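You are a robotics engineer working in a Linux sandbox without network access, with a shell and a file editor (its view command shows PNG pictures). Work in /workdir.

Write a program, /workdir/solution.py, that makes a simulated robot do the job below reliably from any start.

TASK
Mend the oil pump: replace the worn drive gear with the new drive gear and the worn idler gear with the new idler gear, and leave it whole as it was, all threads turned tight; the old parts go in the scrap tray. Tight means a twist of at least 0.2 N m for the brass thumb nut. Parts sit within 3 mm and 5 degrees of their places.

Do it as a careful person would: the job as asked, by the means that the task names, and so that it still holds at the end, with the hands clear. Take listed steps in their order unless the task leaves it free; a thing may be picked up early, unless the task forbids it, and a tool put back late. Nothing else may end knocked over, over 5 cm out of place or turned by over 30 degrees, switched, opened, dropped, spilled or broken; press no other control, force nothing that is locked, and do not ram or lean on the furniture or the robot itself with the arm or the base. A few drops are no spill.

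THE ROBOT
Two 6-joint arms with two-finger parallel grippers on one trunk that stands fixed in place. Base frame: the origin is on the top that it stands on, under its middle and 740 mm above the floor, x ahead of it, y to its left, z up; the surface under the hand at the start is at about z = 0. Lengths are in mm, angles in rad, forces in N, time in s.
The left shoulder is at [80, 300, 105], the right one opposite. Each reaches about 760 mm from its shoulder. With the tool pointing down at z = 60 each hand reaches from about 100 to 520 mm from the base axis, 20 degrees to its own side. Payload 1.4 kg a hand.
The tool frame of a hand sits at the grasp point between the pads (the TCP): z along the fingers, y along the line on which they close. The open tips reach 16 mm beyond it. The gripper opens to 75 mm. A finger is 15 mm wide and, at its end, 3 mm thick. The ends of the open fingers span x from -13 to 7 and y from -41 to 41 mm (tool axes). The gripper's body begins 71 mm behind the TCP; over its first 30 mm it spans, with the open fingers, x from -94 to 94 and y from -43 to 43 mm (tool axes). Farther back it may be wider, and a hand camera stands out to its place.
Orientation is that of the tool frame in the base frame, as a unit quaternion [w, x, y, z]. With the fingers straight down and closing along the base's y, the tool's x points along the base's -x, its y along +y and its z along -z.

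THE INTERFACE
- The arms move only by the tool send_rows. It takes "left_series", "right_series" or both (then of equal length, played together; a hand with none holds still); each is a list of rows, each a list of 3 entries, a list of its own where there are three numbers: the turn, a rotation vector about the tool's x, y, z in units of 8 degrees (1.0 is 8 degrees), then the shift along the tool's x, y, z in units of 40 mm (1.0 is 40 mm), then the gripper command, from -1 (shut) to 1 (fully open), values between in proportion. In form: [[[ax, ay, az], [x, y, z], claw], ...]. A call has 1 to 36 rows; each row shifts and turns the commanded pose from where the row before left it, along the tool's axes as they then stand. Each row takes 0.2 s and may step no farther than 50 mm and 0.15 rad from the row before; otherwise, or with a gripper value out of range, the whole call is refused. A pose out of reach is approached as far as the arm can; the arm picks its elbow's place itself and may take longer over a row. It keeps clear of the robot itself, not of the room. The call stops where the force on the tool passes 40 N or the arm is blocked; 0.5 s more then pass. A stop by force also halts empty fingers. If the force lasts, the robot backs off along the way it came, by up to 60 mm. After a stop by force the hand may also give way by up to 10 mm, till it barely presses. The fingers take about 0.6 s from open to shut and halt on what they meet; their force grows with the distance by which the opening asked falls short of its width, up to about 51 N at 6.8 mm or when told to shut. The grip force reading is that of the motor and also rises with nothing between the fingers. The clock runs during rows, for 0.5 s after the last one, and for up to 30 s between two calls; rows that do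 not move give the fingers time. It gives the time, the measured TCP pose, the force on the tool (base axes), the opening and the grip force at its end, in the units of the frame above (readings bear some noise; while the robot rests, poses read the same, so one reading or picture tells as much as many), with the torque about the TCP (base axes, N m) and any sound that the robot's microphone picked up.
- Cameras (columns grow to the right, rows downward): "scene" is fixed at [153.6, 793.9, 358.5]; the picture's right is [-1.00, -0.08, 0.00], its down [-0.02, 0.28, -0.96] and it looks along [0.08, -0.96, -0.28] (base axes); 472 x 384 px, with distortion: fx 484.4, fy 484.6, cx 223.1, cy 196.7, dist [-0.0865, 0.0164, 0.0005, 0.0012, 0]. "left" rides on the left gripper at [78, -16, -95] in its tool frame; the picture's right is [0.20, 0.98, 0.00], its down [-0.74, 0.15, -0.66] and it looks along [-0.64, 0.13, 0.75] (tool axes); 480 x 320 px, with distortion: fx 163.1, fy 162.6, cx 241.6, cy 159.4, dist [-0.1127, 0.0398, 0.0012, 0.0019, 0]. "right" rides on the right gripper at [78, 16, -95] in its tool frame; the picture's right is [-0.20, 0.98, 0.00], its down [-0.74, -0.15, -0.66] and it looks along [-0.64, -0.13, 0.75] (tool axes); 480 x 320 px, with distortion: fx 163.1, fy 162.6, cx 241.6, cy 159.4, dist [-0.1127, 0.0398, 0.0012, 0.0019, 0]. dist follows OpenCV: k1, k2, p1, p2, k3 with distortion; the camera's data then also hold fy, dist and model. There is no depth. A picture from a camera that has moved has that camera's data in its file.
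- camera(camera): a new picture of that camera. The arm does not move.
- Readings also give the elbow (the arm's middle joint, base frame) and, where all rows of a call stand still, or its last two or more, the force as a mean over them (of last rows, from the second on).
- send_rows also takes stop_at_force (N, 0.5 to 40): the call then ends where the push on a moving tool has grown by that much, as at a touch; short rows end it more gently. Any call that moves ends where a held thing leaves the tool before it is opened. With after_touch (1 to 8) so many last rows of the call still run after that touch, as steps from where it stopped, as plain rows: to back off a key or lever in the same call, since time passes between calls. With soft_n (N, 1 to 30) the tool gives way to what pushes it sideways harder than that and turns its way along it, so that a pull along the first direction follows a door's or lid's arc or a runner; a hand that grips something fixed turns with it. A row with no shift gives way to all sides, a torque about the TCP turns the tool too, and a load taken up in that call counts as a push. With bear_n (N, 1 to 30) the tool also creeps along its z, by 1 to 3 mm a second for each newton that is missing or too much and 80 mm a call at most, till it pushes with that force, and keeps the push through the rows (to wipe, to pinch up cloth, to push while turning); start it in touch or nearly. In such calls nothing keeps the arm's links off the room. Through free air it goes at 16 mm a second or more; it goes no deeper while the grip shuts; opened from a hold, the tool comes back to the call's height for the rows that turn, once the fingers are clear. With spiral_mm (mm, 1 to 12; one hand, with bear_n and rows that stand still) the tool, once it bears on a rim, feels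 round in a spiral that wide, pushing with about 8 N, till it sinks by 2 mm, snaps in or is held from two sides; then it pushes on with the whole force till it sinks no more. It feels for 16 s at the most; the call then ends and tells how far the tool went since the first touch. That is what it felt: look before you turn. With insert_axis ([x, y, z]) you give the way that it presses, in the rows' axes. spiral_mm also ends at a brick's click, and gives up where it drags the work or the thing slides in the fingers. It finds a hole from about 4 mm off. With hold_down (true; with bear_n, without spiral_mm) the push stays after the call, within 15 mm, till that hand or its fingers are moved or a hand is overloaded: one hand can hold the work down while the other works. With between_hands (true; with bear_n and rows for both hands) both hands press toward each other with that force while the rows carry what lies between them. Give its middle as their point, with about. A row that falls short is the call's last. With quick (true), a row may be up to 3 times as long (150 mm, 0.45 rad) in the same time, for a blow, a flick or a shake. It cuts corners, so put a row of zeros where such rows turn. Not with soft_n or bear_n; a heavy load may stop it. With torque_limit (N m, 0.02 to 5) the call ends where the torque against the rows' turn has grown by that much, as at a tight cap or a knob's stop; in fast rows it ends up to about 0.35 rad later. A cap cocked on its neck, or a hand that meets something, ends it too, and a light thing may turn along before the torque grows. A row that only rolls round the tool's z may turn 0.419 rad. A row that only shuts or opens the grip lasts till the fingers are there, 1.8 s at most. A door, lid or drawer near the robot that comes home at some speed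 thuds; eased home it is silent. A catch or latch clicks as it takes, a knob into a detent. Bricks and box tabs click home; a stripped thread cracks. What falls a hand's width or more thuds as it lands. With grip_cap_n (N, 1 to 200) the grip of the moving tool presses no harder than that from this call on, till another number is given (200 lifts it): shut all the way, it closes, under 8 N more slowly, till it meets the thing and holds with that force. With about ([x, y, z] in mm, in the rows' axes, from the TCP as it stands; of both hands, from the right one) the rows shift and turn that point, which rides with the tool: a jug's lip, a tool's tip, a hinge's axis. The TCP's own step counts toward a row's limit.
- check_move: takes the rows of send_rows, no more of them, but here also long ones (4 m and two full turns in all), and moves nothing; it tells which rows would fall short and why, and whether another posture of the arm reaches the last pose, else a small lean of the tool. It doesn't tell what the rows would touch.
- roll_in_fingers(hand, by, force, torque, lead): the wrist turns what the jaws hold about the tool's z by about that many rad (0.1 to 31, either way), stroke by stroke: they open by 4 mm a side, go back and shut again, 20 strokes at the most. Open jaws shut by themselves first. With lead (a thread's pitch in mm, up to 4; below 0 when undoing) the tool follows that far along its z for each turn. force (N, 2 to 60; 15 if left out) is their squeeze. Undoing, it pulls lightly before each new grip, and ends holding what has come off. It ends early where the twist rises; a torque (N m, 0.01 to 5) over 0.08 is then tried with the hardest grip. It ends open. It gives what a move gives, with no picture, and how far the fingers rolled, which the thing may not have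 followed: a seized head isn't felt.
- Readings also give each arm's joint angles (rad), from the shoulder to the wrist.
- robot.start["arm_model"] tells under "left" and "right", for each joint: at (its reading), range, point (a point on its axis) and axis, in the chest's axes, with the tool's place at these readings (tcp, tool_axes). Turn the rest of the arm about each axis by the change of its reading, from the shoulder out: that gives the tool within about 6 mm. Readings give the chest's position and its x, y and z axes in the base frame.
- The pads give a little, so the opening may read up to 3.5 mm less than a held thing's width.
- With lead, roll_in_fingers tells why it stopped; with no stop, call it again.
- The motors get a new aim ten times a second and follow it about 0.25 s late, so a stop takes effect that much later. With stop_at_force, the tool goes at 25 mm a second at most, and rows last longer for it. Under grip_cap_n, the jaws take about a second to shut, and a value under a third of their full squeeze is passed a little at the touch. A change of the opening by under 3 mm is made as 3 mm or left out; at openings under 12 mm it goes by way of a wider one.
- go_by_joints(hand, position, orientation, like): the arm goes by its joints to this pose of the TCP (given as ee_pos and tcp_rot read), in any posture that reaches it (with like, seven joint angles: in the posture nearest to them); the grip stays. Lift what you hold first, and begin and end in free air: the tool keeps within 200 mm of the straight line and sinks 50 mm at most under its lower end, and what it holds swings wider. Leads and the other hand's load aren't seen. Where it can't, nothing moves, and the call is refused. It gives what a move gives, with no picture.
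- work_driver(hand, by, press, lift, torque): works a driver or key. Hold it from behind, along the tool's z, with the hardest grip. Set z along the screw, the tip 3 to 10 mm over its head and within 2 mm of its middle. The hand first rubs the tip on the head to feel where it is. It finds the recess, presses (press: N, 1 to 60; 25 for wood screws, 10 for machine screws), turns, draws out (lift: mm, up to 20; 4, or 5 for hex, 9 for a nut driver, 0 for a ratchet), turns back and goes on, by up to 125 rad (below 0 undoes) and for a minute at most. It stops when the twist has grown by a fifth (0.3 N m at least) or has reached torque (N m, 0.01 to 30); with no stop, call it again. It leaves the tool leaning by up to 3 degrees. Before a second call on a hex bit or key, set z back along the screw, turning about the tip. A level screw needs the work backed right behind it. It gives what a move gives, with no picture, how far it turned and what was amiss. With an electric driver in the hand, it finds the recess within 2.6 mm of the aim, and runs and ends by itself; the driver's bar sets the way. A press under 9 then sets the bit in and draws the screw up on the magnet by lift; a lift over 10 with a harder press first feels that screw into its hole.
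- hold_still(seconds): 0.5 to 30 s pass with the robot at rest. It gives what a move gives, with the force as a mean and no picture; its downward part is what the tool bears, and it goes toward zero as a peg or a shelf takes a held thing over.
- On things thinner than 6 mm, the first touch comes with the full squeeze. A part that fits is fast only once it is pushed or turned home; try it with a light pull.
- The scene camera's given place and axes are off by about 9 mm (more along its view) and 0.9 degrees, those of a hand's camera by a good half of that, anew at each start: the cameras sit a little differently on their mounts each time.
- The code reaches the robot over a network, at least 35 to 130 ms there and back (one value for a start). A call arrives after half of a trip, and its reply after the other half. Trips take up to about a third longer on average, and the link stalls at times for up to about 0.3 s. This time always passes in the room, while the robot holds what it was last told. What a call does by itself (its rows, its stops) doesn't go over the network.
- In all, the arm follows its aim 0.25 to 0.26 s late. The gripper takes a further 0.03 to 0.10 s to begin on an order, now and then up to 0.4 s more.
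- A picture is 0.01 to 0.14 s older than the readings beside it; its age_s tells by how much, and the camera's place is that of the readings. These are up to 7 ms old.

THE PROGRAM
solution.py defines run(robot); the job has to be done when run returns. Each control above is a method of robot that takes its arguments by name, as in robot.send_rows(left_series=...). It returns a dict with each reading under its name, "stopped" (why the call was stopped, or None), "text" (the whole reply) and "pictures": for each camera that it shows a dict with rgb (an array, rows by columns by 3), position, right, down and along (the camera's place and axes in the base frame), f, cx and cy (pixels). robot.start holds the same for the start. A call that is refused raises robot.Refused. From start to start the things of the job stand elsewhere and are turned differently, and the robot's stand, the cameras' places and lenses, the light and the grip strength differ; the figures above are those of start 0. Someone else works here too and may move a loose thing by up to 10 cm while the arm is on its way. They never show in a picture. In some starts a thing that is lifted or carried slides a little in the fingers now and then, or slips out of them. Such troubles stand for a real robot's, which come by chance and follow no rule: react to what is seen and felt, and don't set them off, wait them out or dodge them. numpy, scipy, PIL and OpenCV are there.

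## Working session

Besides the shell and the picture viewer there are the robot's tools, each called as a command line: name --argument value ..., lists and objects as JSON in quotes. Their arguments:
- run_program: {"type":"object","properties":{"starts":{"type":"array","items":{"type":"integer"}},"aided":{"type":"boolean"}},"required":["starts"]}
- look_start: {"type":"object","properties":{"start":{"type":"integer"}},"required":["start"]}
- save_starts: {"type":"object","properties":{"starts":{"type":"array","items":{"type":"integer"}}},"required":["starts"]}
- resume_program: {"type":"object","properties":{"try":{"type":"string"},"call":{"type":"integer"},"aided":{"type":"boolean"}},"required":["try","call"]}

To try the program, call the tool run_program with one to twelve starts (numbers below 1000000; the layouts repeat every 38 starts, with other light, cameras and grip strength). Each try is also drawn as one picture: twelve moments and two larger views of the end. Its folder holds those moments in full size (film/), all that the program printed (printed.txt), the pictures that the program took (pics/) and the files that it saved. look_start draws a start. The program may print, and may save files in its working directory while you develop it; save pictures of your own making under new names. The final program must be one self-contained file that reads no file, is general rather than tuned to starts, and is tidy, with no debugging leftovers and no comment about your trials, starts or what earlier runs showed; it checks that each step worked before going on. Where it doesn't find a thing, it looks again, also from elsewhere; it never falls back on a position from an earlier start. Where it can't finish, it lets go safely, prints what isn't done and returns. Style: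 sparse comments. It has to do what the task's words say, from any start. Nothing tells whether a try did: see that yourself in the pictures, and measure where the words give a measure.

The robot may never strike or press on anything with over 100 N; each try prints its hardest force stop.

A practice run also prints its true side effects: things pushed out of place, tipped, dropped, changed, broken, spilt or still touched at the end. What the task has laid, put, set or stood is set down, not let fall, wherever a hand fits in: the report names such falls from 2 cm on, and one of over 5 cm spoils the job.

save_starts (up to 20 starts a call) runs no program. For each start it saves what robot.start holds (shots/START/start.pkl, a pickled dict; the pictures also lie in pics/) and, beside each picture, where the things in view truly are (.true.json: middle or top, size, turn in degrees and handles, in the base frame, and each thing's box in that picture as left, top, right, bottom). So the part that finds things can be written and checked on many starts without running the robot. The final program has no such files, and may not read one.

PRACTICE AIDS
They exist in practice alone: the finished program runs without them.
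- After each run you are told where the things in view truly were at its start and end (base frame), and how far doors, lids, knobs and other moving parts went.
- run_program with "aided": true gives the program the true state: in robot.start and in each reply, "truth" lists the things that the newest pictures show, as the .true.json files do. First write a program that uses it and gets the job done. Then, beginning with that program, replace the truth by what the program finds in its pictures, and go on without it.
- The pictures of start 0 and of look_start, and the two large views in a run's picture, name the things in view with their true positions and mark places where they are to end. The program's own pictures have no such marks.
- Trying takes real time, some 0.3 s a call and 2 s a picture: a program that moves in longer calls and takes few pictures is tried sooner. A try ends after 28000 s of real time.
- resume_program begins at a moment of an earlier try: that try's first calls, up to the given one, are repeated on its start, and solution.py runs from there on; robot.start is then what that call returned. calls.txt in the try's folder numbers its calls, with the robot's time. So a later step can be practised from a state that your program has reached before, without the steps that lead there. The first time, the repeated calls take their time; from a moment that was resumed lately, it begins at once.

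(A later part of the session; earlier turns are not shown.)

View /workdir/view/scene1.png

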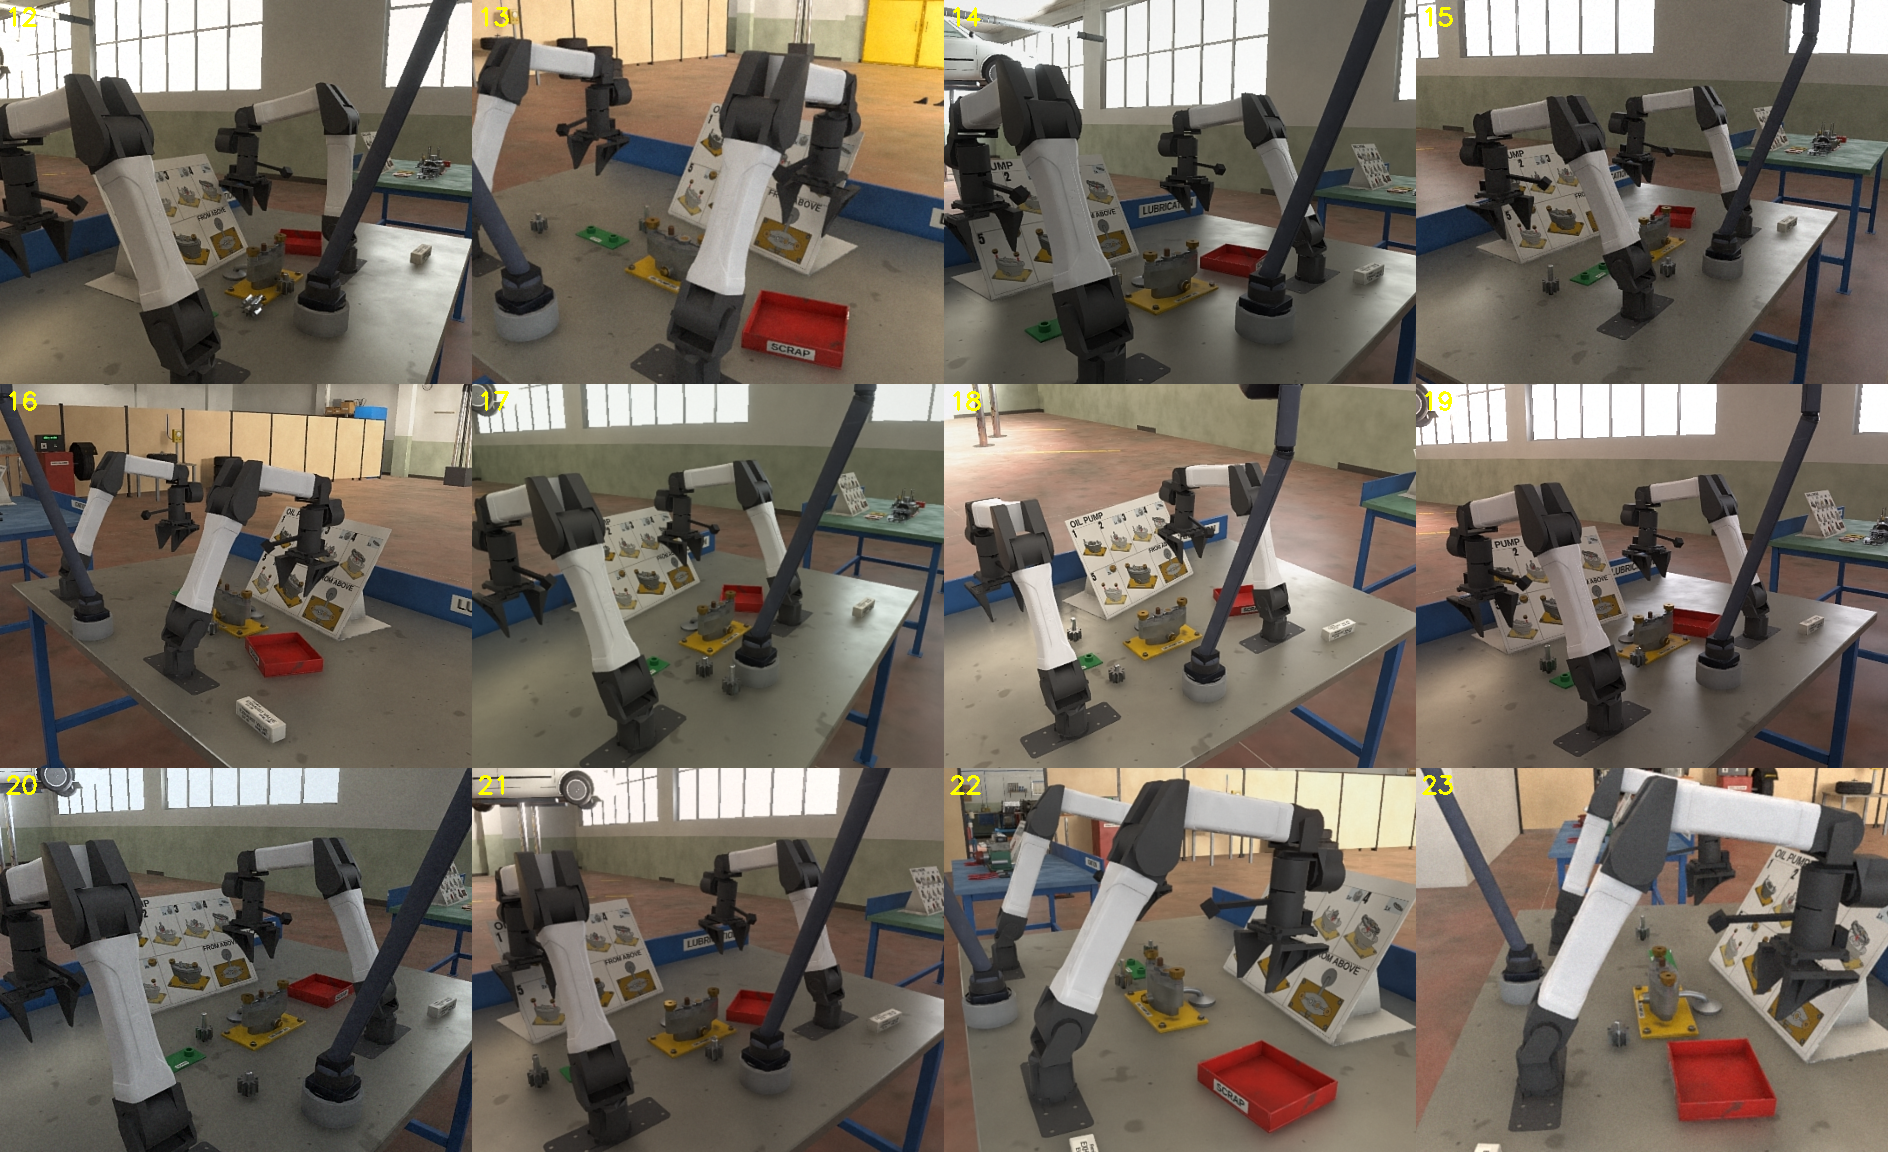

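View /workdir/view/scene2.png

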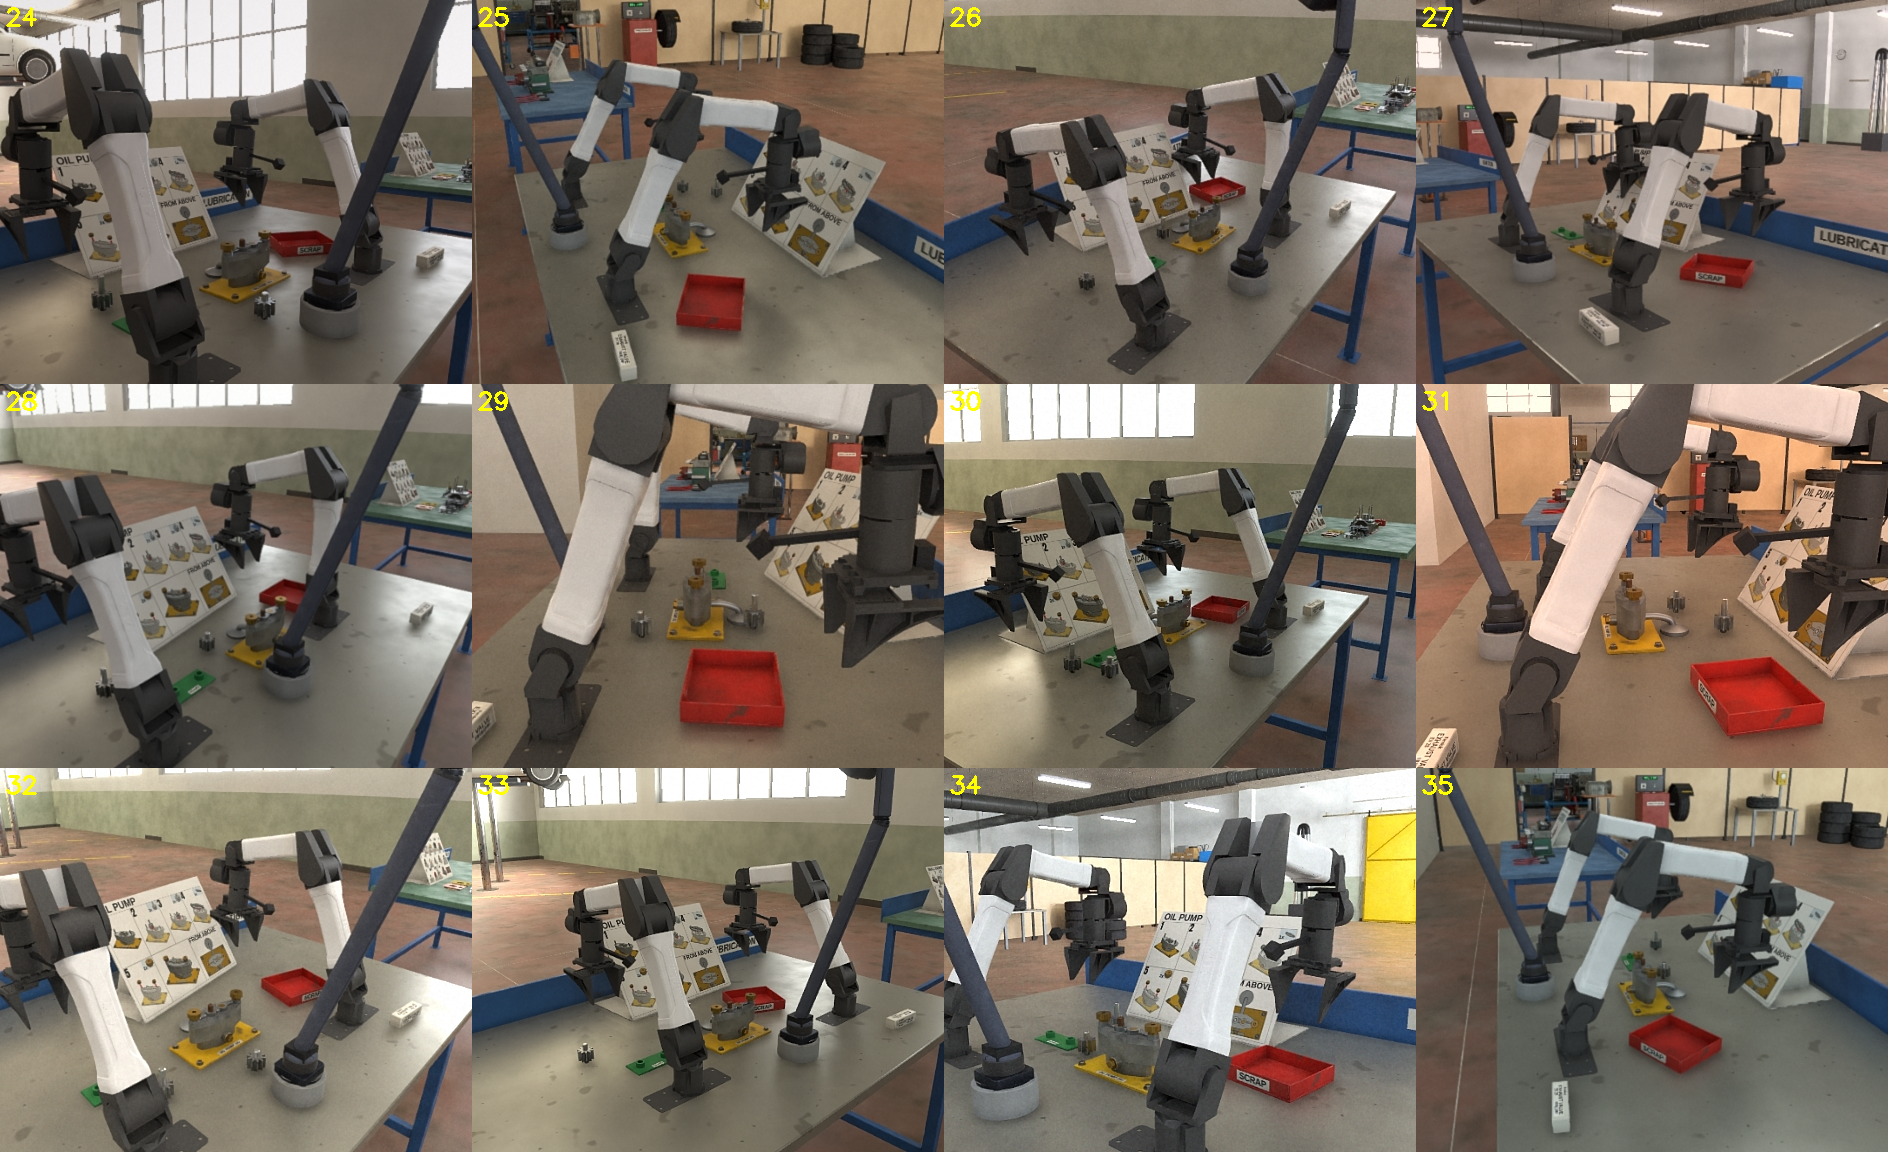

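```bash
cd /workdir; mkdir -p exp; cat > exp/lib0.py <<'E'
import numpy as np, pickle, os, time
from scipy.spatial.transform import Rotation as Rot
np.set_printoptions(precision=2,suppress=True,linewidth=160)
def qR(q): return Rot.from_quat([q[1],q[2],q[3],q[0]]).as_matrix()
DOWN=np.diag([-1.,1,-1])
def Rz(a): return Rot.from_rotvec([0,0,np.radians(a)]).as_matrix()
def Ry(a): return Rot.from_rotvec([0,np.radians(a),0]).as_matrix()
def Rx(a): return Rot.from_rotvec([np.radians(a),0,0]).as_matrix()
def pose(r,h): return np.array(r[h+'_ee_pos'],float),qR(r[h+'_tcp_rot'])
def rows_between(p0,R0,p1,R1,claw,step=30,turn=0.12):
    rv=Rot.from_matrix(R0.T@R1).as_rotvec()
    n=max(1,int(np.ceil(max(np.linalg.norm(p1-p0)/step,np.linalg.norm(rv)/turn))))
    rows=[];R=R0
    for i in range(n):
        rows.append([list(map(float,rv/n/np.radians(8))),list(map(float,R.T@(p1-p0)/n/40)),claw])
        R=R@Rot.from_rotvec(rv/n).as_matrix()
    return rows
E
cat exp/lib0.py > solution.py; cat >> solution.py <<'E'
def run(robot):
    print(os.getcwd(),os.listdir('.'),os.path.exists('/workdir/exp'))
    print([a for a in dir(robot) if not a.startswith('_')])
    r=robot.start
    st={'r':r}
    def show(tag,h):
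        r=st['r'];p,R=pose(r,h)
        print(tag,r['time_s'],p,np.degrees(Rot.from_matrix(R@DOWN.T).as_rotvec()),r[h+'_force'],r['stopped'],list(r.get('pictures',{}).keys()))
    def send(h,rows,**k):
        t=time.time()
        st['r']=robot.send_rows(**{h+'_series':rows},**k)
        print('   real',round(time.time()-t,2))
    Z=[[0,0,0],[0,0,0],1]
    show('start','right')
    for i in range(3):
        send('right',[Z]);show('zero','right')
    print(st['r']['text'])
    send('right',[[[0,0,0],[0,0,-1],1]]*2);show('up80','right')
    for i in range(6):
        send('right',[[[0,0,0],[1/40,0,0],1]]);show('x-1','right')
    for i in range(6):
        send('right',[[[0,0,0],[-1/40,0,0],1]]);show('x+1','right')
    def go(h,p1,R1):
        p,R=pose(st['r'],h)
        rows=rows_between(p,R,np.array(p1,float),R1,1)
        print(robot.check_move(**{h+'_series':rows[:36]})['text'])
        send(h,rows);show('go %s'%p1,h)
        st['r']=robot.camera(camera=h)
    go('right',[300,-250,220],DOWN)
    go('right',[300,-115,200],DOWN)
    go('right',[300,-115,150],DOWN)
    go('right',[270,-115,135],DOWN)
    go('right',[300,-115,200],DOWN)
    go('right',[360,-60,170],Ry(-35)@DOWN)
    go('right',[360,-130,170],Ry(-35)@DOWN)
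    go('right',[300,-250,220],DOWN)
    go('right',[200,-250,100],DOWN)
    go('right',[300,-300,220],DOWN)
    go('left',[300,280,200],DOWN)
    go('left',[280,280,110],DOWN)
    go('left',[280,180,110],DOWN)
    go('left',[300,100,200],DOWN)
    go('left',[380,100,170],Ry(-35)@DOWN)
    go('left',[380,40,170],Ry(-35)@DOWN)
    print(st['r']['text'])
E
```

```text
(no output)
```

run_program --starts '[0]' --aided true

```text
start 0: the program crashed; ended at 14 s after 19 calls; force stops 0; side effects: none; picture: runs/004_start0/film.png
truly, at the start (base frame, mm): new drive gear middle [261.0, 268.0, 34.0], turned -5.0 degrees; new idler gear middle [192.0, -234.0, 25.0], turned -59.0 degrees; pump cover middle [270.0, -100.0, 79.0], turned -90.0 degrees; brass thumb nut middle [270.0, -38.0, 95.0], turned -90.0 degrees; brass thumb nut middle [270.0, -162.0, 95.0], turned -90.0 degrees; worn drive gear middle [270.0, -84.0, 69.0], turned -90.0 degrees; scrap tray middle [203.0, -424.0, 15.0], turned -101.0 degrees; leaflet middle [521.0, -12.0, 133.0], turned -102.0 degrees
truly, at the end (base frame, mm): new drive gear middle [261.0, 268.0, 34.0], turned -5.0 degrees; new idler gear middle [192.0, -234.0, 25.0], turned -59.0 degrees; pump cover middle [270.0, -100.0, 79.0], turned -90.0 degrees; brass thumb nut middle [270.0, -38.0, 95.0], turned -90.0 degrees; brass thumb nut middle [270.0, -162.0, 95.0], turned -90.0 degrees; worn drive gear middle [270.0, -84.0, 69.0], turned -90.0 degrees; scrap tray middle [203.0, -424.0, 15.0], turned -101.0 degrees; leaflet middle [521.0, -12.0, 133.0], turned -102.0 degrees
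torque: [0.0, -0.03, 0.01]
right_width: 75.0
right_grip_force: 0.0
right_joint angles: [0.009, 0.447, 0.0, 1.288, 1.408, 1.552, 0.017]
right_elbow: [194.0, -299.0, 343.0]
right joints allow a turn about the tool's z of: [2.094, -2.094]
chest position: [-0.3, 0.1, 104.9]
chest axes: [[1.0, 0.0, 0.0], [0.0, 1.0, 0.0], [0.0, 0.0, 1.0]]
   real 0.44
up80 3.1 [ 406.2 -292.9  151.5] [ 1.15 -2.06 -0.46] [-2.5, -0.4, -1.2] None []
   real 0.42
x-1 3.9 [ 402.2 -292.9  152.2] [ 1.15 -1.15 -0.46] [-0.1, -0.8, -0.4] None []
   real 0.4
x-1 4.7 [ 402.1 -292.9  152.2] [ 1.15 -1.15 -0.46] [-0.8, -1.0, -0.8] None []
   real 0.38
x-1 5.5 [ 402.1 -292.9  152.3] [ 1.15 -1.15 -0.46] [1.5, 0.2, -0.7] None []
   real 0.74
x-1 6.3 [ 402.1 -293.   152.3] [ 1.15 -1.15 -0.46] [1.0, 0.0, 0.6] None []
   real 0.41
x-1 7.1 [ 402.1 -293.   152.3] [ 1.15 -1.15 -0.46] [0.4, -0.1, 1.5] None []
   real 0.43
x-1 7.8 [ 401.6 -293.1  152.2] [ 1.15 -1.03 -0.46] [2.8, 0.5, 1.2] None []
   real 0.42
x+1 8.6 [ 401.6 -293.1  152.1] [ 1.15 -1.03 -0.46] [1.7, -0.5, 0.3] None []
   real 0.46
x+1 9.4 [ 401.6 -293.1  152.1] [ 1.15 -1.03 -0.46] [2.4, -0.7, 0.6] None []
   real 0.4
x+1 10.2 [ 401.6 -293.1  152. ] [ 1.15 -1.03 -0.46] [0.4, 0.2, 0.9] None []
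   real 0.41
x+1 11.0 [ 401.5 -293.2  152. ] [ 1.15 -0.92 -0.46] [-0.1, -0.2, 0.6] None []
   real 0.71
x+1 11.8 [ 401.5 -293.4  152. ] [ 1.15 -0.92 -0.46] [-2.4, 0.8, -1.2] None []
   real 0.46
x+1 12.6 [ 401.5 -293.1  152. ] [ 1.15 -0.92 -0.46] [-2.3, 0.6, -2.1] None []
right hand would fall short: row 1, 2, 3, 4, 5 (row 1: joint 4 at its end (1 is at the shoulder); short by 18.0 mm and 0.0 rad; no clear posture reaches the last pose from here; it does with the tool turned by [0.192, -0.192, 0.0] rad about the base axes)
   real 0.43
go [300, -250, 220] 13.4 [ 401.2 -292.1  151.9] [ 1.15 -1.03 -0.34] [2.5, -0.4, 0.9] None []
Traceback (most recent call last):
  File "solution.py", line 47, in run
    go('right',[300,-115,200],DOWN)
    ~~^^^^^^^^^^^^^^^^^^^^^^^^^^^^^
  File "solution.py", line 41, in go
    p,R=pose(st['r'],h)
        ~~~~^^^^^^^^^^^
  File "solution.py", line 9, in pose
    def pose(r,h): return np.array(r[h+'_ee_pos'],float),qR(r[h+'_tcp_rot'])
                                   ~^^^^^^^^^^^^^
KeyError: 'right_ee_pos'
```

```bash
cd /workdir; cat > exp/kin.py <<'E'
import numpy as np
from scipy.spatial.transform import Rotation as Rot
np.set_printoptions(precision=2,suppress=True,linewidth=170)
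def rot(v): return Rot.from_rotvec(v).as_matrix()
def rvec(R): return Rot.from_matrix(R).as_rotvec()
def qR(q): return Rot.from_quat([q[1],q[2],q[3],q[0]]).as_matrix()
DOWN=np.diag([-1.,1,-1])
def Rz(a): return rot([0,0,np.radians(a)])
def Ry(a): return rot([0,np.radians(a),0])
def Rx(a): return rot([np.radians(a),0,0])
def T4(R,p):
    T=np.eye(4);T[:3,:3]=R;T[:3,3]=p;return T
inv=np.linalg.inv
J=[0,1,3,4,5,6]
class Kin:
    def __init__(s,start,h):
        m=start['arm_model'][h]
        s.at=np.array(m['at'])[J]; s.lim=np.array(m['range'])[J]
        s.pt=np.array(m['point'])[J]+[0,0,105.]; s.ax=np.array(m['axis'],float)[J]
        s.ax/=np.linalg.norm(s.ax,axis=1)[:,None]
        u,_,v=np.linalg.svd(np.array(m['tool_axes']).T)
        s.T0=T4(u@v,np.array(m['tcp'])+[0,0,105.])
    def fk(s,q,jac=False):
        T=np.eye(4);A=[];P=[]
        for a,p,d in zip(s.ax,s.pt,q-s.at):
            A.append(T[:3,:3]@a);P.append(T[:3,:3]@p+T[:3,3])
            R=rot(a*d);T=T@T4(R,p-R@p)
        T=T@s.T0
        if not jac: return T
        A=np.array(A);return T,np.vstack([np.cross(A,T[:3,3]-np.array(P)).T,A.T])
    def ik(s,G,q=None):
        q=s.at.copy() if q is None else np.array(q,float)
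        W=np.array([1,1,1,200,200,200.])
        for i in range(60):
            T,Jm=s.fk(q,True)
            e=np.r_[G[:3,3]-T[:3,3],rvec(G[:3,:3]@T[:3,:3].T)]*W
            if np.abs(e).max()<1e-3: return q
            Jw=Jm*W[:,None]
            d=np.linalg.solve(Jw.T@Jw+1*np.eye(6),Jw.T@e)
            q=q+d*min(1,0.4/np.abs(d).max())
        return None
    def margin(s,G):
        q=s.ik(G)
        return -9 if q is None else min((q-s.lim[:,0]).min(),(s.lim[:,1]-q).min())
E
python3 - <<'E'
import sys;sys.path.insert(0,'exp')
from kin import *
import pickle
for st in [0,1,2,27]:
  d=pickle.load(open(f'shots/{st}/start.pkl','rb'))
  for h in ['left','right']:
    k=Kin(d,h)
    print(st,h,k.fk(np.array([0,0,np.pi/2,np.pi/2,np.pi/2,0]))[:3].ravel())
    c=d['pictures'][h];T=T4(qR(d[h+'_tcp_rot']),d[h+'_ee_pos'])
    C=T4(np.array([c['right'],c['down'],c['along']]).T,c['position'])
    print('      cam',(inv(T)@C)[:3].ravel())
k=Kin(d,'right')
for pitch in [-30,-15,0,15,30,45]:
    print('pitch',pitch)
    o=[]
    for r in range(60,600,40):
        zs=[z for z in range(0,500,5) if k.margin(T4(Ry(-pitch)@DOWN,[60+r,-300,z]))>0.02]
        o.append(f'{r}:{zs[0]}-{zs[-1]}' if zs else f'{r}:x')
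    print(*o)
E
```

```text
0 left [ -1.     0.     0.   281.01   0.     1.    -0.   300.02  -0.    -0.    -1.   188.77]
      cam [  0.2   -0.74  -0.64  77.43   0.98   0.15   0.13 -16.15   0.    -0.66   0.76 -95.91]
0 right [  -1.     -0.     -0.    280.95   -0.      1.      0.   -299.99    0.      0.     -1.    188.76]
      cam [ -0.2   -0.74  -0.64  78.01   0.98  -0.15  -0.14  15.99   0.    -0.66   0.75 -95.34]
1 left [ -1.     0.     0.   280.98   0.     1.    -0.   299.99  -0.    -0.    -1.   188.72]
      cam [  0.2   -0.74  -0.64  77.29   0.98   0.15   0.14 -16.41  -0.    -0.66   0.75 -96.15]
1 right [  -1.     -0.      0.    281.03   -0.      1.     -0.   -299.99   -0.     -0.     -1.    188.81]
      cam [ -0.2   -0.74  -0.64  80.4    0.98  -0.15  -0.13  16.59   0.    -0.66   0.75 -92.8 ]
2 left [ -1.     0.    -0.   281.02   0.     1.    -0.   299.95   0.    -0.    -1.   188.74]
      cam [  0.2   -0.74  -0.64  76.53   0.98   0.15   0.13 -15.92   0.    -0.66   0.76 -94.16]
2 right [  -1.     -0.     -0.    281.02   -0.      1.     -0.   -300.03    0.     -0.     -1.    188.68]
      cam [ -0.2   -0.74  -0.64  78.21   0.98  -0.15  -0.13  16.56   0.    -0.66   0.75 -95.37]
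27 left [ -1.     0.     0.   280.95   0.     1.     0.   300.06  -0.     0.    -1.   188.74]
      cam [  0.2   -0.74  -0.64  77.53   0.98   0.15   0.13 -15.99   0.    -0.66   0.75 -95.62]
27 right [  -1.      0.     -0.    280.98    0.      1.      0.   -300.      0.      0.     -1.    188.66]
      cam [ -0.2   -0.74  -0.64  77.94   0.98  -0.15  -0.13  15.95  -0.    -0.66   0.75 -95.41]
pitch -30
60:0-95 100:0-95 140:0-95 180:0-85 220:0-70 260:0-40 300:0-5 340:x 380:x 420:x 460:x 500:x 540:x 580:x
pitch -15
60:0-105 100:0-120 140:0-125 180:0-125 220:0-120 260:0-110 300:0-90 340:0-60 380:0-20 420:x 460:x 500:x 540:x 580:x
pitch 0
60:0-115 100:0-140 140:0-160 180:0-170 220:0-175 260:0-170 300:0-160 340:0-145 380:0-120 420:0-85 460:0-25 500:x 540:x 580:x
pitch 15
60:0-130 100:0-170 140:0-200 180:0-215 220:0-230 260:0-230 300:0-230 340:0-220 380:0-205 420:0-185 460:0-150 500:0-90 540:x 580:x
pitch 30
60:10-160 100:0-215 140:0-250 180:0-275 220:0-290 260:0-300 300:0-300 340:0-295 380:0-285 420:0-270 460:0-240 500:0-200 540:0-145 580:0-70
pitch 45
60:110-215 100:70-280 140:0-320 180:0-345 220:0-360 260:0-370 300:0-375 340:0-370 380:0-360 420:0-345 460:0-320 500:0-290 540:0-250 580:0-200
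```

```bash
cd /workdir; cat > exp/lib1.py <<'E'
from kin import *
import pickle,time,os
def pose(r,h): return T4(qR(r[h+'_tcp_rot']),r[h+'_ee_pos'])
def rows_to(A,B,claw,step=30,turn=0.12):
    p0,R0,p1,R1=A[:3,3],A[:3,:3],B[:3,3],B[:3,:3]
    rv=rvec(R0.T@R1)
    n=max(1,int(np.ceil(max(np.linalg.norm(p1-p0)/step,np.linalg.norm(rv)/turn))))
    rows=[];R=R0
    for i in range(n):
        rows.append([list(map(float,rv/n/np.radians(8))),list(map(float,R.T@(p1-p0)/n/40)),float(claw)])
        R=R@rot(rv/n)
    return rows
def P(p,yaw=0,pitch=0,roll=0):
    "yaw: heading of the tool's -x; pitch: fingers outward"
    return T4(Rz(yaw)@Ry(-pitch)@DOWN@Rz(roll),p)
class Bot:
    def __init__(s,robot):
        s.robot=robot;s.r=robot.start
        s.kin={h:Kin(robot.start,h) for h in('left','right')} if 'arm_model' in robot.start else {h:Kin(pickle.load(open('/workdir/shots/0/start.pkl','rb')),h) for h in('left','right')}
        s.cmd={h:pose(s.r,h) for h in s.kin};s.claw={h:1. for h in s.kin}
        s.log=[];s.shots=[]
    def q(s,h): return np.array(s.r[h+'_joint angles'])[J]
    def show(s,tag,h):
        r=s.r;T=pose(r,h);C=s.cmd[h]
        print(tag,h,r['time_s'],T[:3,3],'err',T[:3,3]-C[:3,3],np.degrees(rvec(T[:3,:3]@C[:3,:3].T)),'F',r[h+'_force'],r[h+'_torque'],'w',r[h+'_width'],r[h+'_grip_force'],r['stopped'])
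    def go(s,h,G,claw=None,step=30,tag='go',quiet=False,**k):
        if claw is not None: s.claw[h]=claw
        m=s.kin[h].margin(G)
        if m<0.0: print('UNREACHABLE',G[:3,3],m);return False
        rows=rows_to(s.cmd[h],G,s.claw[h],step)
        for i in range(0,len(rows),36):
            s.r=s.robot.send_rows(**{h+'_series':rows[i:i+36]},**k)
            if s.r['stopped']: break
        s.cmd[h]=G
        s.log.append((h,G,{k:v for k,v in s.r.items() if k!='pictures'}))
        if not quiet: s.show(tag,h)
        if s.r['stopped']: s.cmd[h]=pose(s.r,h)
        return True
    def snap(s,c,tag=''):
        r=s.robot.camera(camera=c)
        s.shots.append(dict(cam=c,tag=tag,pic=r['pictures'][c],r={k:v for k,v in s.r.items() if k!='pictures'},truth=r.get('truth'),cmd=dict(s.cmd)))
        return r['pictures'][c]
    def save(s):
        pickle.dump(dict(log=s.log,shots=s.shots),open('data.pkl','wb'))
E
cat > solution.py <<'E'
import sys;sys.path.insert(0,'/workdir/exp')
from lib1 import *
def run(robot):
    b=Bot(robot)
    def v(h,*a,**k):
        if b.go(h,P(*a,**k)): b.snap(h)
    R='right';L='left'
    b.go(R,P([330,-290,160]))
    v(R,[300,-115,160])
    v(R,[270,-100,150])
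    v(R,[270,-100,130])
    v(R,[270,-162,130])
    v(R,[270,-100,150],yaw=45)
    v(R,[270,-100,150],yaw=90)
    v(R,[270,-100,150],yaw=135)
    v(R,[270,-100,150],yaw=45)
    v(R,[270,-100,150],yaw=-45)
    v(R,[270,-100,150],yaw=0)
    v(R,[370,-110,190],pitch=30)
    v(R,[370,-50,190],pitch=30)
    v(R,[340,-100,190],pitch=30)
    v(R,[250,-230,160])
    v(R,[192,-234,90])
    v(R,[192,-234,90],yaw=-40)
    v(R,[220,-400,120],yaw=-40)
    v(R,[300,-300,160])
    b.go(L,P([330,290,160]))
    v(L,[261,268,110])
    v(L,[261,268,90],yaw=-45)
    v(L,[290,160,110])
    v(L,[290,160,60])
    v(L,[300,100,160])
    v(L,[390,110,170],pitch=30)
    v(L,[390,50,170],pitch=30)
    v(L,[390,80,110],pitch=20)
    v(L,[300,100,160])
    v(L,[270,0,140],yaw=-50)
    v(L,[230,0,130],yaw=-60,pitch=20)
    b.snap('scene')
    b.save()
E
```

```text
(no output)
```

run_program --starts '[0]' --aided true

```text
start 0: the program ran to its end; ended at 52 s after 59 calls; force stops 0; side effects: none; picture: runs/005_start0/film.png
truly, at the start (base frame, mm): new drive gear middle [261.0, 268.0, 34.0], turned -5.0 degrees; new idler gear middle [192.0, -234.0, 25.0], turned -59.0 degrees; pump cover middle [270.0, -100.0, 79.0], turned -90.0 degrees; brass thumb nut middle [270.0, -38.0, 95.0], turned -90.0 degrees; brass thumb nut middle [270.0, -162.0, 95.0], turned -90.0 degrees; worn drive gear middle [270.0, -84.0, 69.0], turned -90.0 degrees; scrap tray middle [203.0, -424.0, 15.0], turned -101.0 degrees; leaflet middle [521.0, -12.0, 133.0], turned -102.0 degrees
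truly, at the end (base frame, mm): new drive gear middle [261.0, 268.0, 34.0], turned -5.0 degrees; new idler gear middle [192.0, -234.0, 25.0], turned -59.0 degrees; pump cover middle [270.0, -100.0, 79.0], turned -90.0 degrees; brass thumb nut middle [270.0, -38.0, 95.0], turned -90.0 degrees; brass thumb nut middle [270.0, -162.0, 95.0], turned -90.0 degrees; worn drive gear middle [270.0, -84.0, 69.0], turned -90.0 degrees; scrap tray top [203.0, -424.0, 4.0], turned -101.0 degrees; scrap tray middle [203.0, -424.0, 15.0], turned -101.0 degrees; leaflet middle [521.0, -12.0, 133.0], turned -102.0 degrees
5.5] err [ -9.5   2.5 -14.5] [-1.    4.23 -0.27] F [1.4, 1.1, 0.3] [0.0, 0.11, -0.01] w 75.0 0.1 None
go right 24.4 [369.6 -45.8 188.3] err [-0.4  4.2 -1.7] [ 1.   -0.13  1.57] F [-1.8, -1.9, -2.7] [0.01, -0.04, 0.03] w 75.0 0.1 None
go right 25.5 [337.9 -99.  189.6] err [-2.1  1.  -0.4] [-0.66  1.04 -0.65] F [0.6, 1.0, 1.9] [0.0, 0.05, -0.02] w 75.0 0.1 None
go right 27.3 [ 261.1 -228.   159.4] err [11.1  2.  -0.6] [-1.15 -1.72 -1.37] F [1.2, 0.4, 0.8] [-0.04, -0.05, -0.05] w 75.0 0.0 None
go right 28.8 [ 187.6 -239.9   94.5] err [-4.4 -5.9  4.5] [-1.83  1.95  0.69] F [0.9, 0.1, 0.4] [-0.07, 0.06, 0.03] w 75.0 0.1 None
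go right 30.7 [ 195.2 -236.4   92. ] err [ 3.2 -2.4  2. ] [-0.99 -0.37  2.3 ] F [1.5, 0.8, 0.8] [-0.02, 0.04, 0.03] w 75.0 0.0 None
go right 32.5 [ 218.8 -401.9  117.6] err [-1.2 -1.9 -2.4] [-1.57 -0.28 -1.58] F [-0.9, 1.5, -0.6] [-0.06, -0.01, -0.06] w 75.0 0.1 None
go right 34.4 [ 302.4 -301.7  158.5] err [ 2.4 -1.7 -1.5] [-0.57 -1.72 -1.72] F [-2.0, 0.4, -1.5] [-0.02, -0.04, -0.05] w 75.0 0.1 None
go left 35.7 [339.2 291.  157.3] err [ 9.2  1.  -2.7] [-1.15 -1.15 -0.11] F [1.9, -0.2, 1.8] [-0.05, -0.09, -0.02] w 75.0 0.0 None
go left 36.9 [253.7 270.  111.4] err [-7.3  2.   1.4] [-0.8   2.98 -0.46] F [1.4, 0.1, 1.4] [-0.05, 0.04, -0.03] w 75.0 0.0 None
go left 38.9 [258.6 268.1  89.9] err [-2.4  0.1 -0.1] [-0.51  2.07  2.44] F [2.3, -0.7, 0.8] [-0.04, 0.03, 0.0] w 75.0 0.1 None
go left 41.0 [291. 160. 109.] err [ 1.  0. -1.] [-1.49 -0.8  -1.95] F [-1.8, 1.4, -0.2] [-0.02, -0.04, 0.0] w 75.0 0.0 None
go left 42.1 [284.6 161.7  68.1] err [-5.4  1.7  8.1] [-0.46  1.38 -0.34] F [0.6, 0.5, 0.9] [0.02, 0.09, -0.05] w 75.0 0.0 None
go left 43.6 [303.4  98.4 161.5] err [ 3.4 -1.6  1.5] [-2.18 -1.03 -0.57] F [-2.1, 1.9, -1.2] [-0.06, -0.01, -0.02] w 75.0 0.1 None
go left 45.3 [380.5 106.9 161.5] err [-9.5 -3.1 -8.5] [ 0.14  3.76 -0.08] F [2.9, -2.7, 0.5] [-0.01, 0.12, 0.01] w 75.0 0.0 None
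go left 46.4 [388.5  47.6 172.4] err [-1.5 -2.4  2.4] [-1.58 -0.49 -1.61] F [-1.6, 1.7, -1.8] [0.01, -0.04, -0.06] w 75.0 0.0 None
go left 47.6 [387.2  83.6 119.1] err [-2.8  3.6  9.1] [ 0.52 -0.87  1.02] F [0.0, 0.0, 0.8] [0.06, 0.0, 0.03] w 75.0 0.1 None
go left 49.1 [307.3  99.1 147.5] err [  7.3  -0.9 -12.5] [ 1.26 -0.8  -0.92] F [0.4, 0.4, -1.4] [-0.01, -0.11, -0.04] w 75.0 0.0 None
UNREACHABLE [270.   0. 140.] -0.009363618149791808
go left 51.8 [230.    4.9 124.2] err [ 0.   4.9 -5.8] [2.44 1.37 1.9 ] F [1.0, -2.9, 0.2] [0.06, 0.01, 0.04] w 75.0 0.0 None
```

```bash
cd /workdir; cat > tools/sheet.py <<'E'
import pickle,sys,cv2,numpy as np
def sheet(ims,name,cols=3,scale=1.0,labels=None):
    out=[]
    for i,im in enumerate(ims):
        im=cv2.resize(np.ascontiguousarray(im),None,fx=scale,fy=scale,interpolation=cv2.INTER_CUBIC)
        cv2.putText(im,str(labels[i] if labels else i),(5,18),0,0.55,(255,255,0),2)
        out.append(im)
    H=max(o.shape[0] for o in out);W=max(o.shape[1] for o in out)
    out=[cv2.copyMakeBorder(o,0,H-o.shape[0],0,W-o.shape[1],0) for o in out]
    while len(out)%cols: out.append(out[0]*0)
    M=np.vstack([np.hstack(out[i:i+cols]) for i in range(0,len(out),cols)])
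    cv2.imwrite(f'/workdir/view/{name}.png',M[...,::-1])
if __name__=='__main__':
    d=pickle.load(open(sys.argv[1]+'/data.pkl','rb'))
    idx=eval(sys.argv[2]);idx=[i for i in idx if i<len(d['shots'])]
    sheet([d['shots'][i]['pic']['rgb'][::-1,::-1] if d['shots'][i]['cam']!='scene' else d['shots'][i]['pic']['rgb'] for i in idx],sys.argv[5] if len(sys.argv)>5 else 'a',int(sys.argv[3]),float(sys.argv[4]),[f"{i} {d['shots'][i]['tag']}" for i in idx])
E
python3 tools/sheet.py runs/005_start0 "range(0,12)" 4 1 a; python3 tools/sheet.py runs/005_start0 "range(12,28)" 4 1 b; head -14 runs/005_start0/printed.txt
```

```text
go right 1.2 [ 342.1 -289.8  158.8] err [12.1  0.2 -1.2] [ 0.92 -1.38  0.23] F [1.7, -1.0, 1.3] [0.04, -0.06, 0.0] w 75.0 0.1 None
go right 3.0 [ 300.4 -113.2  159.4] err [ 0.4  1.8 -0.6] [ 1.37 -0.46  1.6 ] F [-2.4, -0.8, -1.9] [0.04, 0.0, 0.04] w 75.0 0.0 None
go right 4.0 [ 268.3 -101.9  147.4] err [-1.7 -1.9 -2.6] [-0.8   2.41  1.03] F [3.0, 1.9, 1.6] [0.0, 0.05, 0.05] w 75.0 0.0 None
go right 4.9 [ 265.3 -103.2  127.7] err [-4.7 -3.2 -2.3] [-1.15  2.86  0.34] F [1.4, 1.3, 1.3] [-0.02, 0.06, -0.03] w 75.0 0.0 None
go right 6.2 [ 267.4 -158.3  129.4] err [-2.6  3.7 -0.6] [-0.34  1.95 -1.15] F [1.1, 1.2, 1.6] [0.0, 0.03, -0.05] w 75.0 0.1 None
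go right 8.3 [270.4 -98.4 148.6] err [ 0.4  1.6 -1.4] [ 1.45 -0.51 -2.29] F [-3.0, -2.1, -1.6] [0.07, -0.04, -0.06] w 75.0 0.1 None
go right 10.4 [272.4 -93.5 145. ] err [ 2.4  6.5 -5. ] [ 0.49  0.49 -2.51] F [1.8, 2.2, 0.5] [0.02, -0.02, -0.02] w 75.0 0.0 None
go right 12.4 [270.7 -98.3 147.1] err [ 0.7  1.7 -2.9] [-0.01  0.87 -2.54] F [2.3, 1.3, 1.4] [0.04, 0.03, 0.01] w 75.0 0.0 None
go right 16.1 [268.6 -98.5 150.5] err [-1.4  1.5  0.5] [ 1.26 -0.35  1.52] F [-2.8, -1.3, -1.7] [0.06, -0.02, 0.04] w 75.0 0.1 None
go right 19.6 [270.2 -95.5 148.7] err [ 0.2  4.5 -1.3] [0.26 0.64 2.29] F [1.0, 0.7, 1.0] [0.02, 0.01, 0.02] w 75.0 0.0 None
go right 21.7 [269.1 -99.6 149.9] err [-0.9  0.4 -0.1] [ 0.8   0.   -2.41] F [-2.4, -1.1, -1.6] [0.03, 0.01, -0.01] w 75.0 0.1 None
go right 23.3 [ 360.5 -107.5  175.5] err [ -9.5   2.5 -14.5] [-1.    4.23 -0.27] F [1.4, 1.1, 0.3] [0.0, 0.11, -0.01] w 75.0 0.1 None
go right 24.4 [369.6 -45.8 188.3] err [-0.4  4.2 -1.7] [ 1.   -0.13  1.57] F [-1.8, -1.9, -2.7] [0.01, -0.04, 0.03] w 75.0 0.1 None
go right 25.5 [337.9 -99.  189.6] err [-2.1  1.  -0.4] [-0.66  1.04 -0.65] F [0.6, 1.0, 1.9] [0.0, 0.05, -0.02] w 75.0 0.1 None
```

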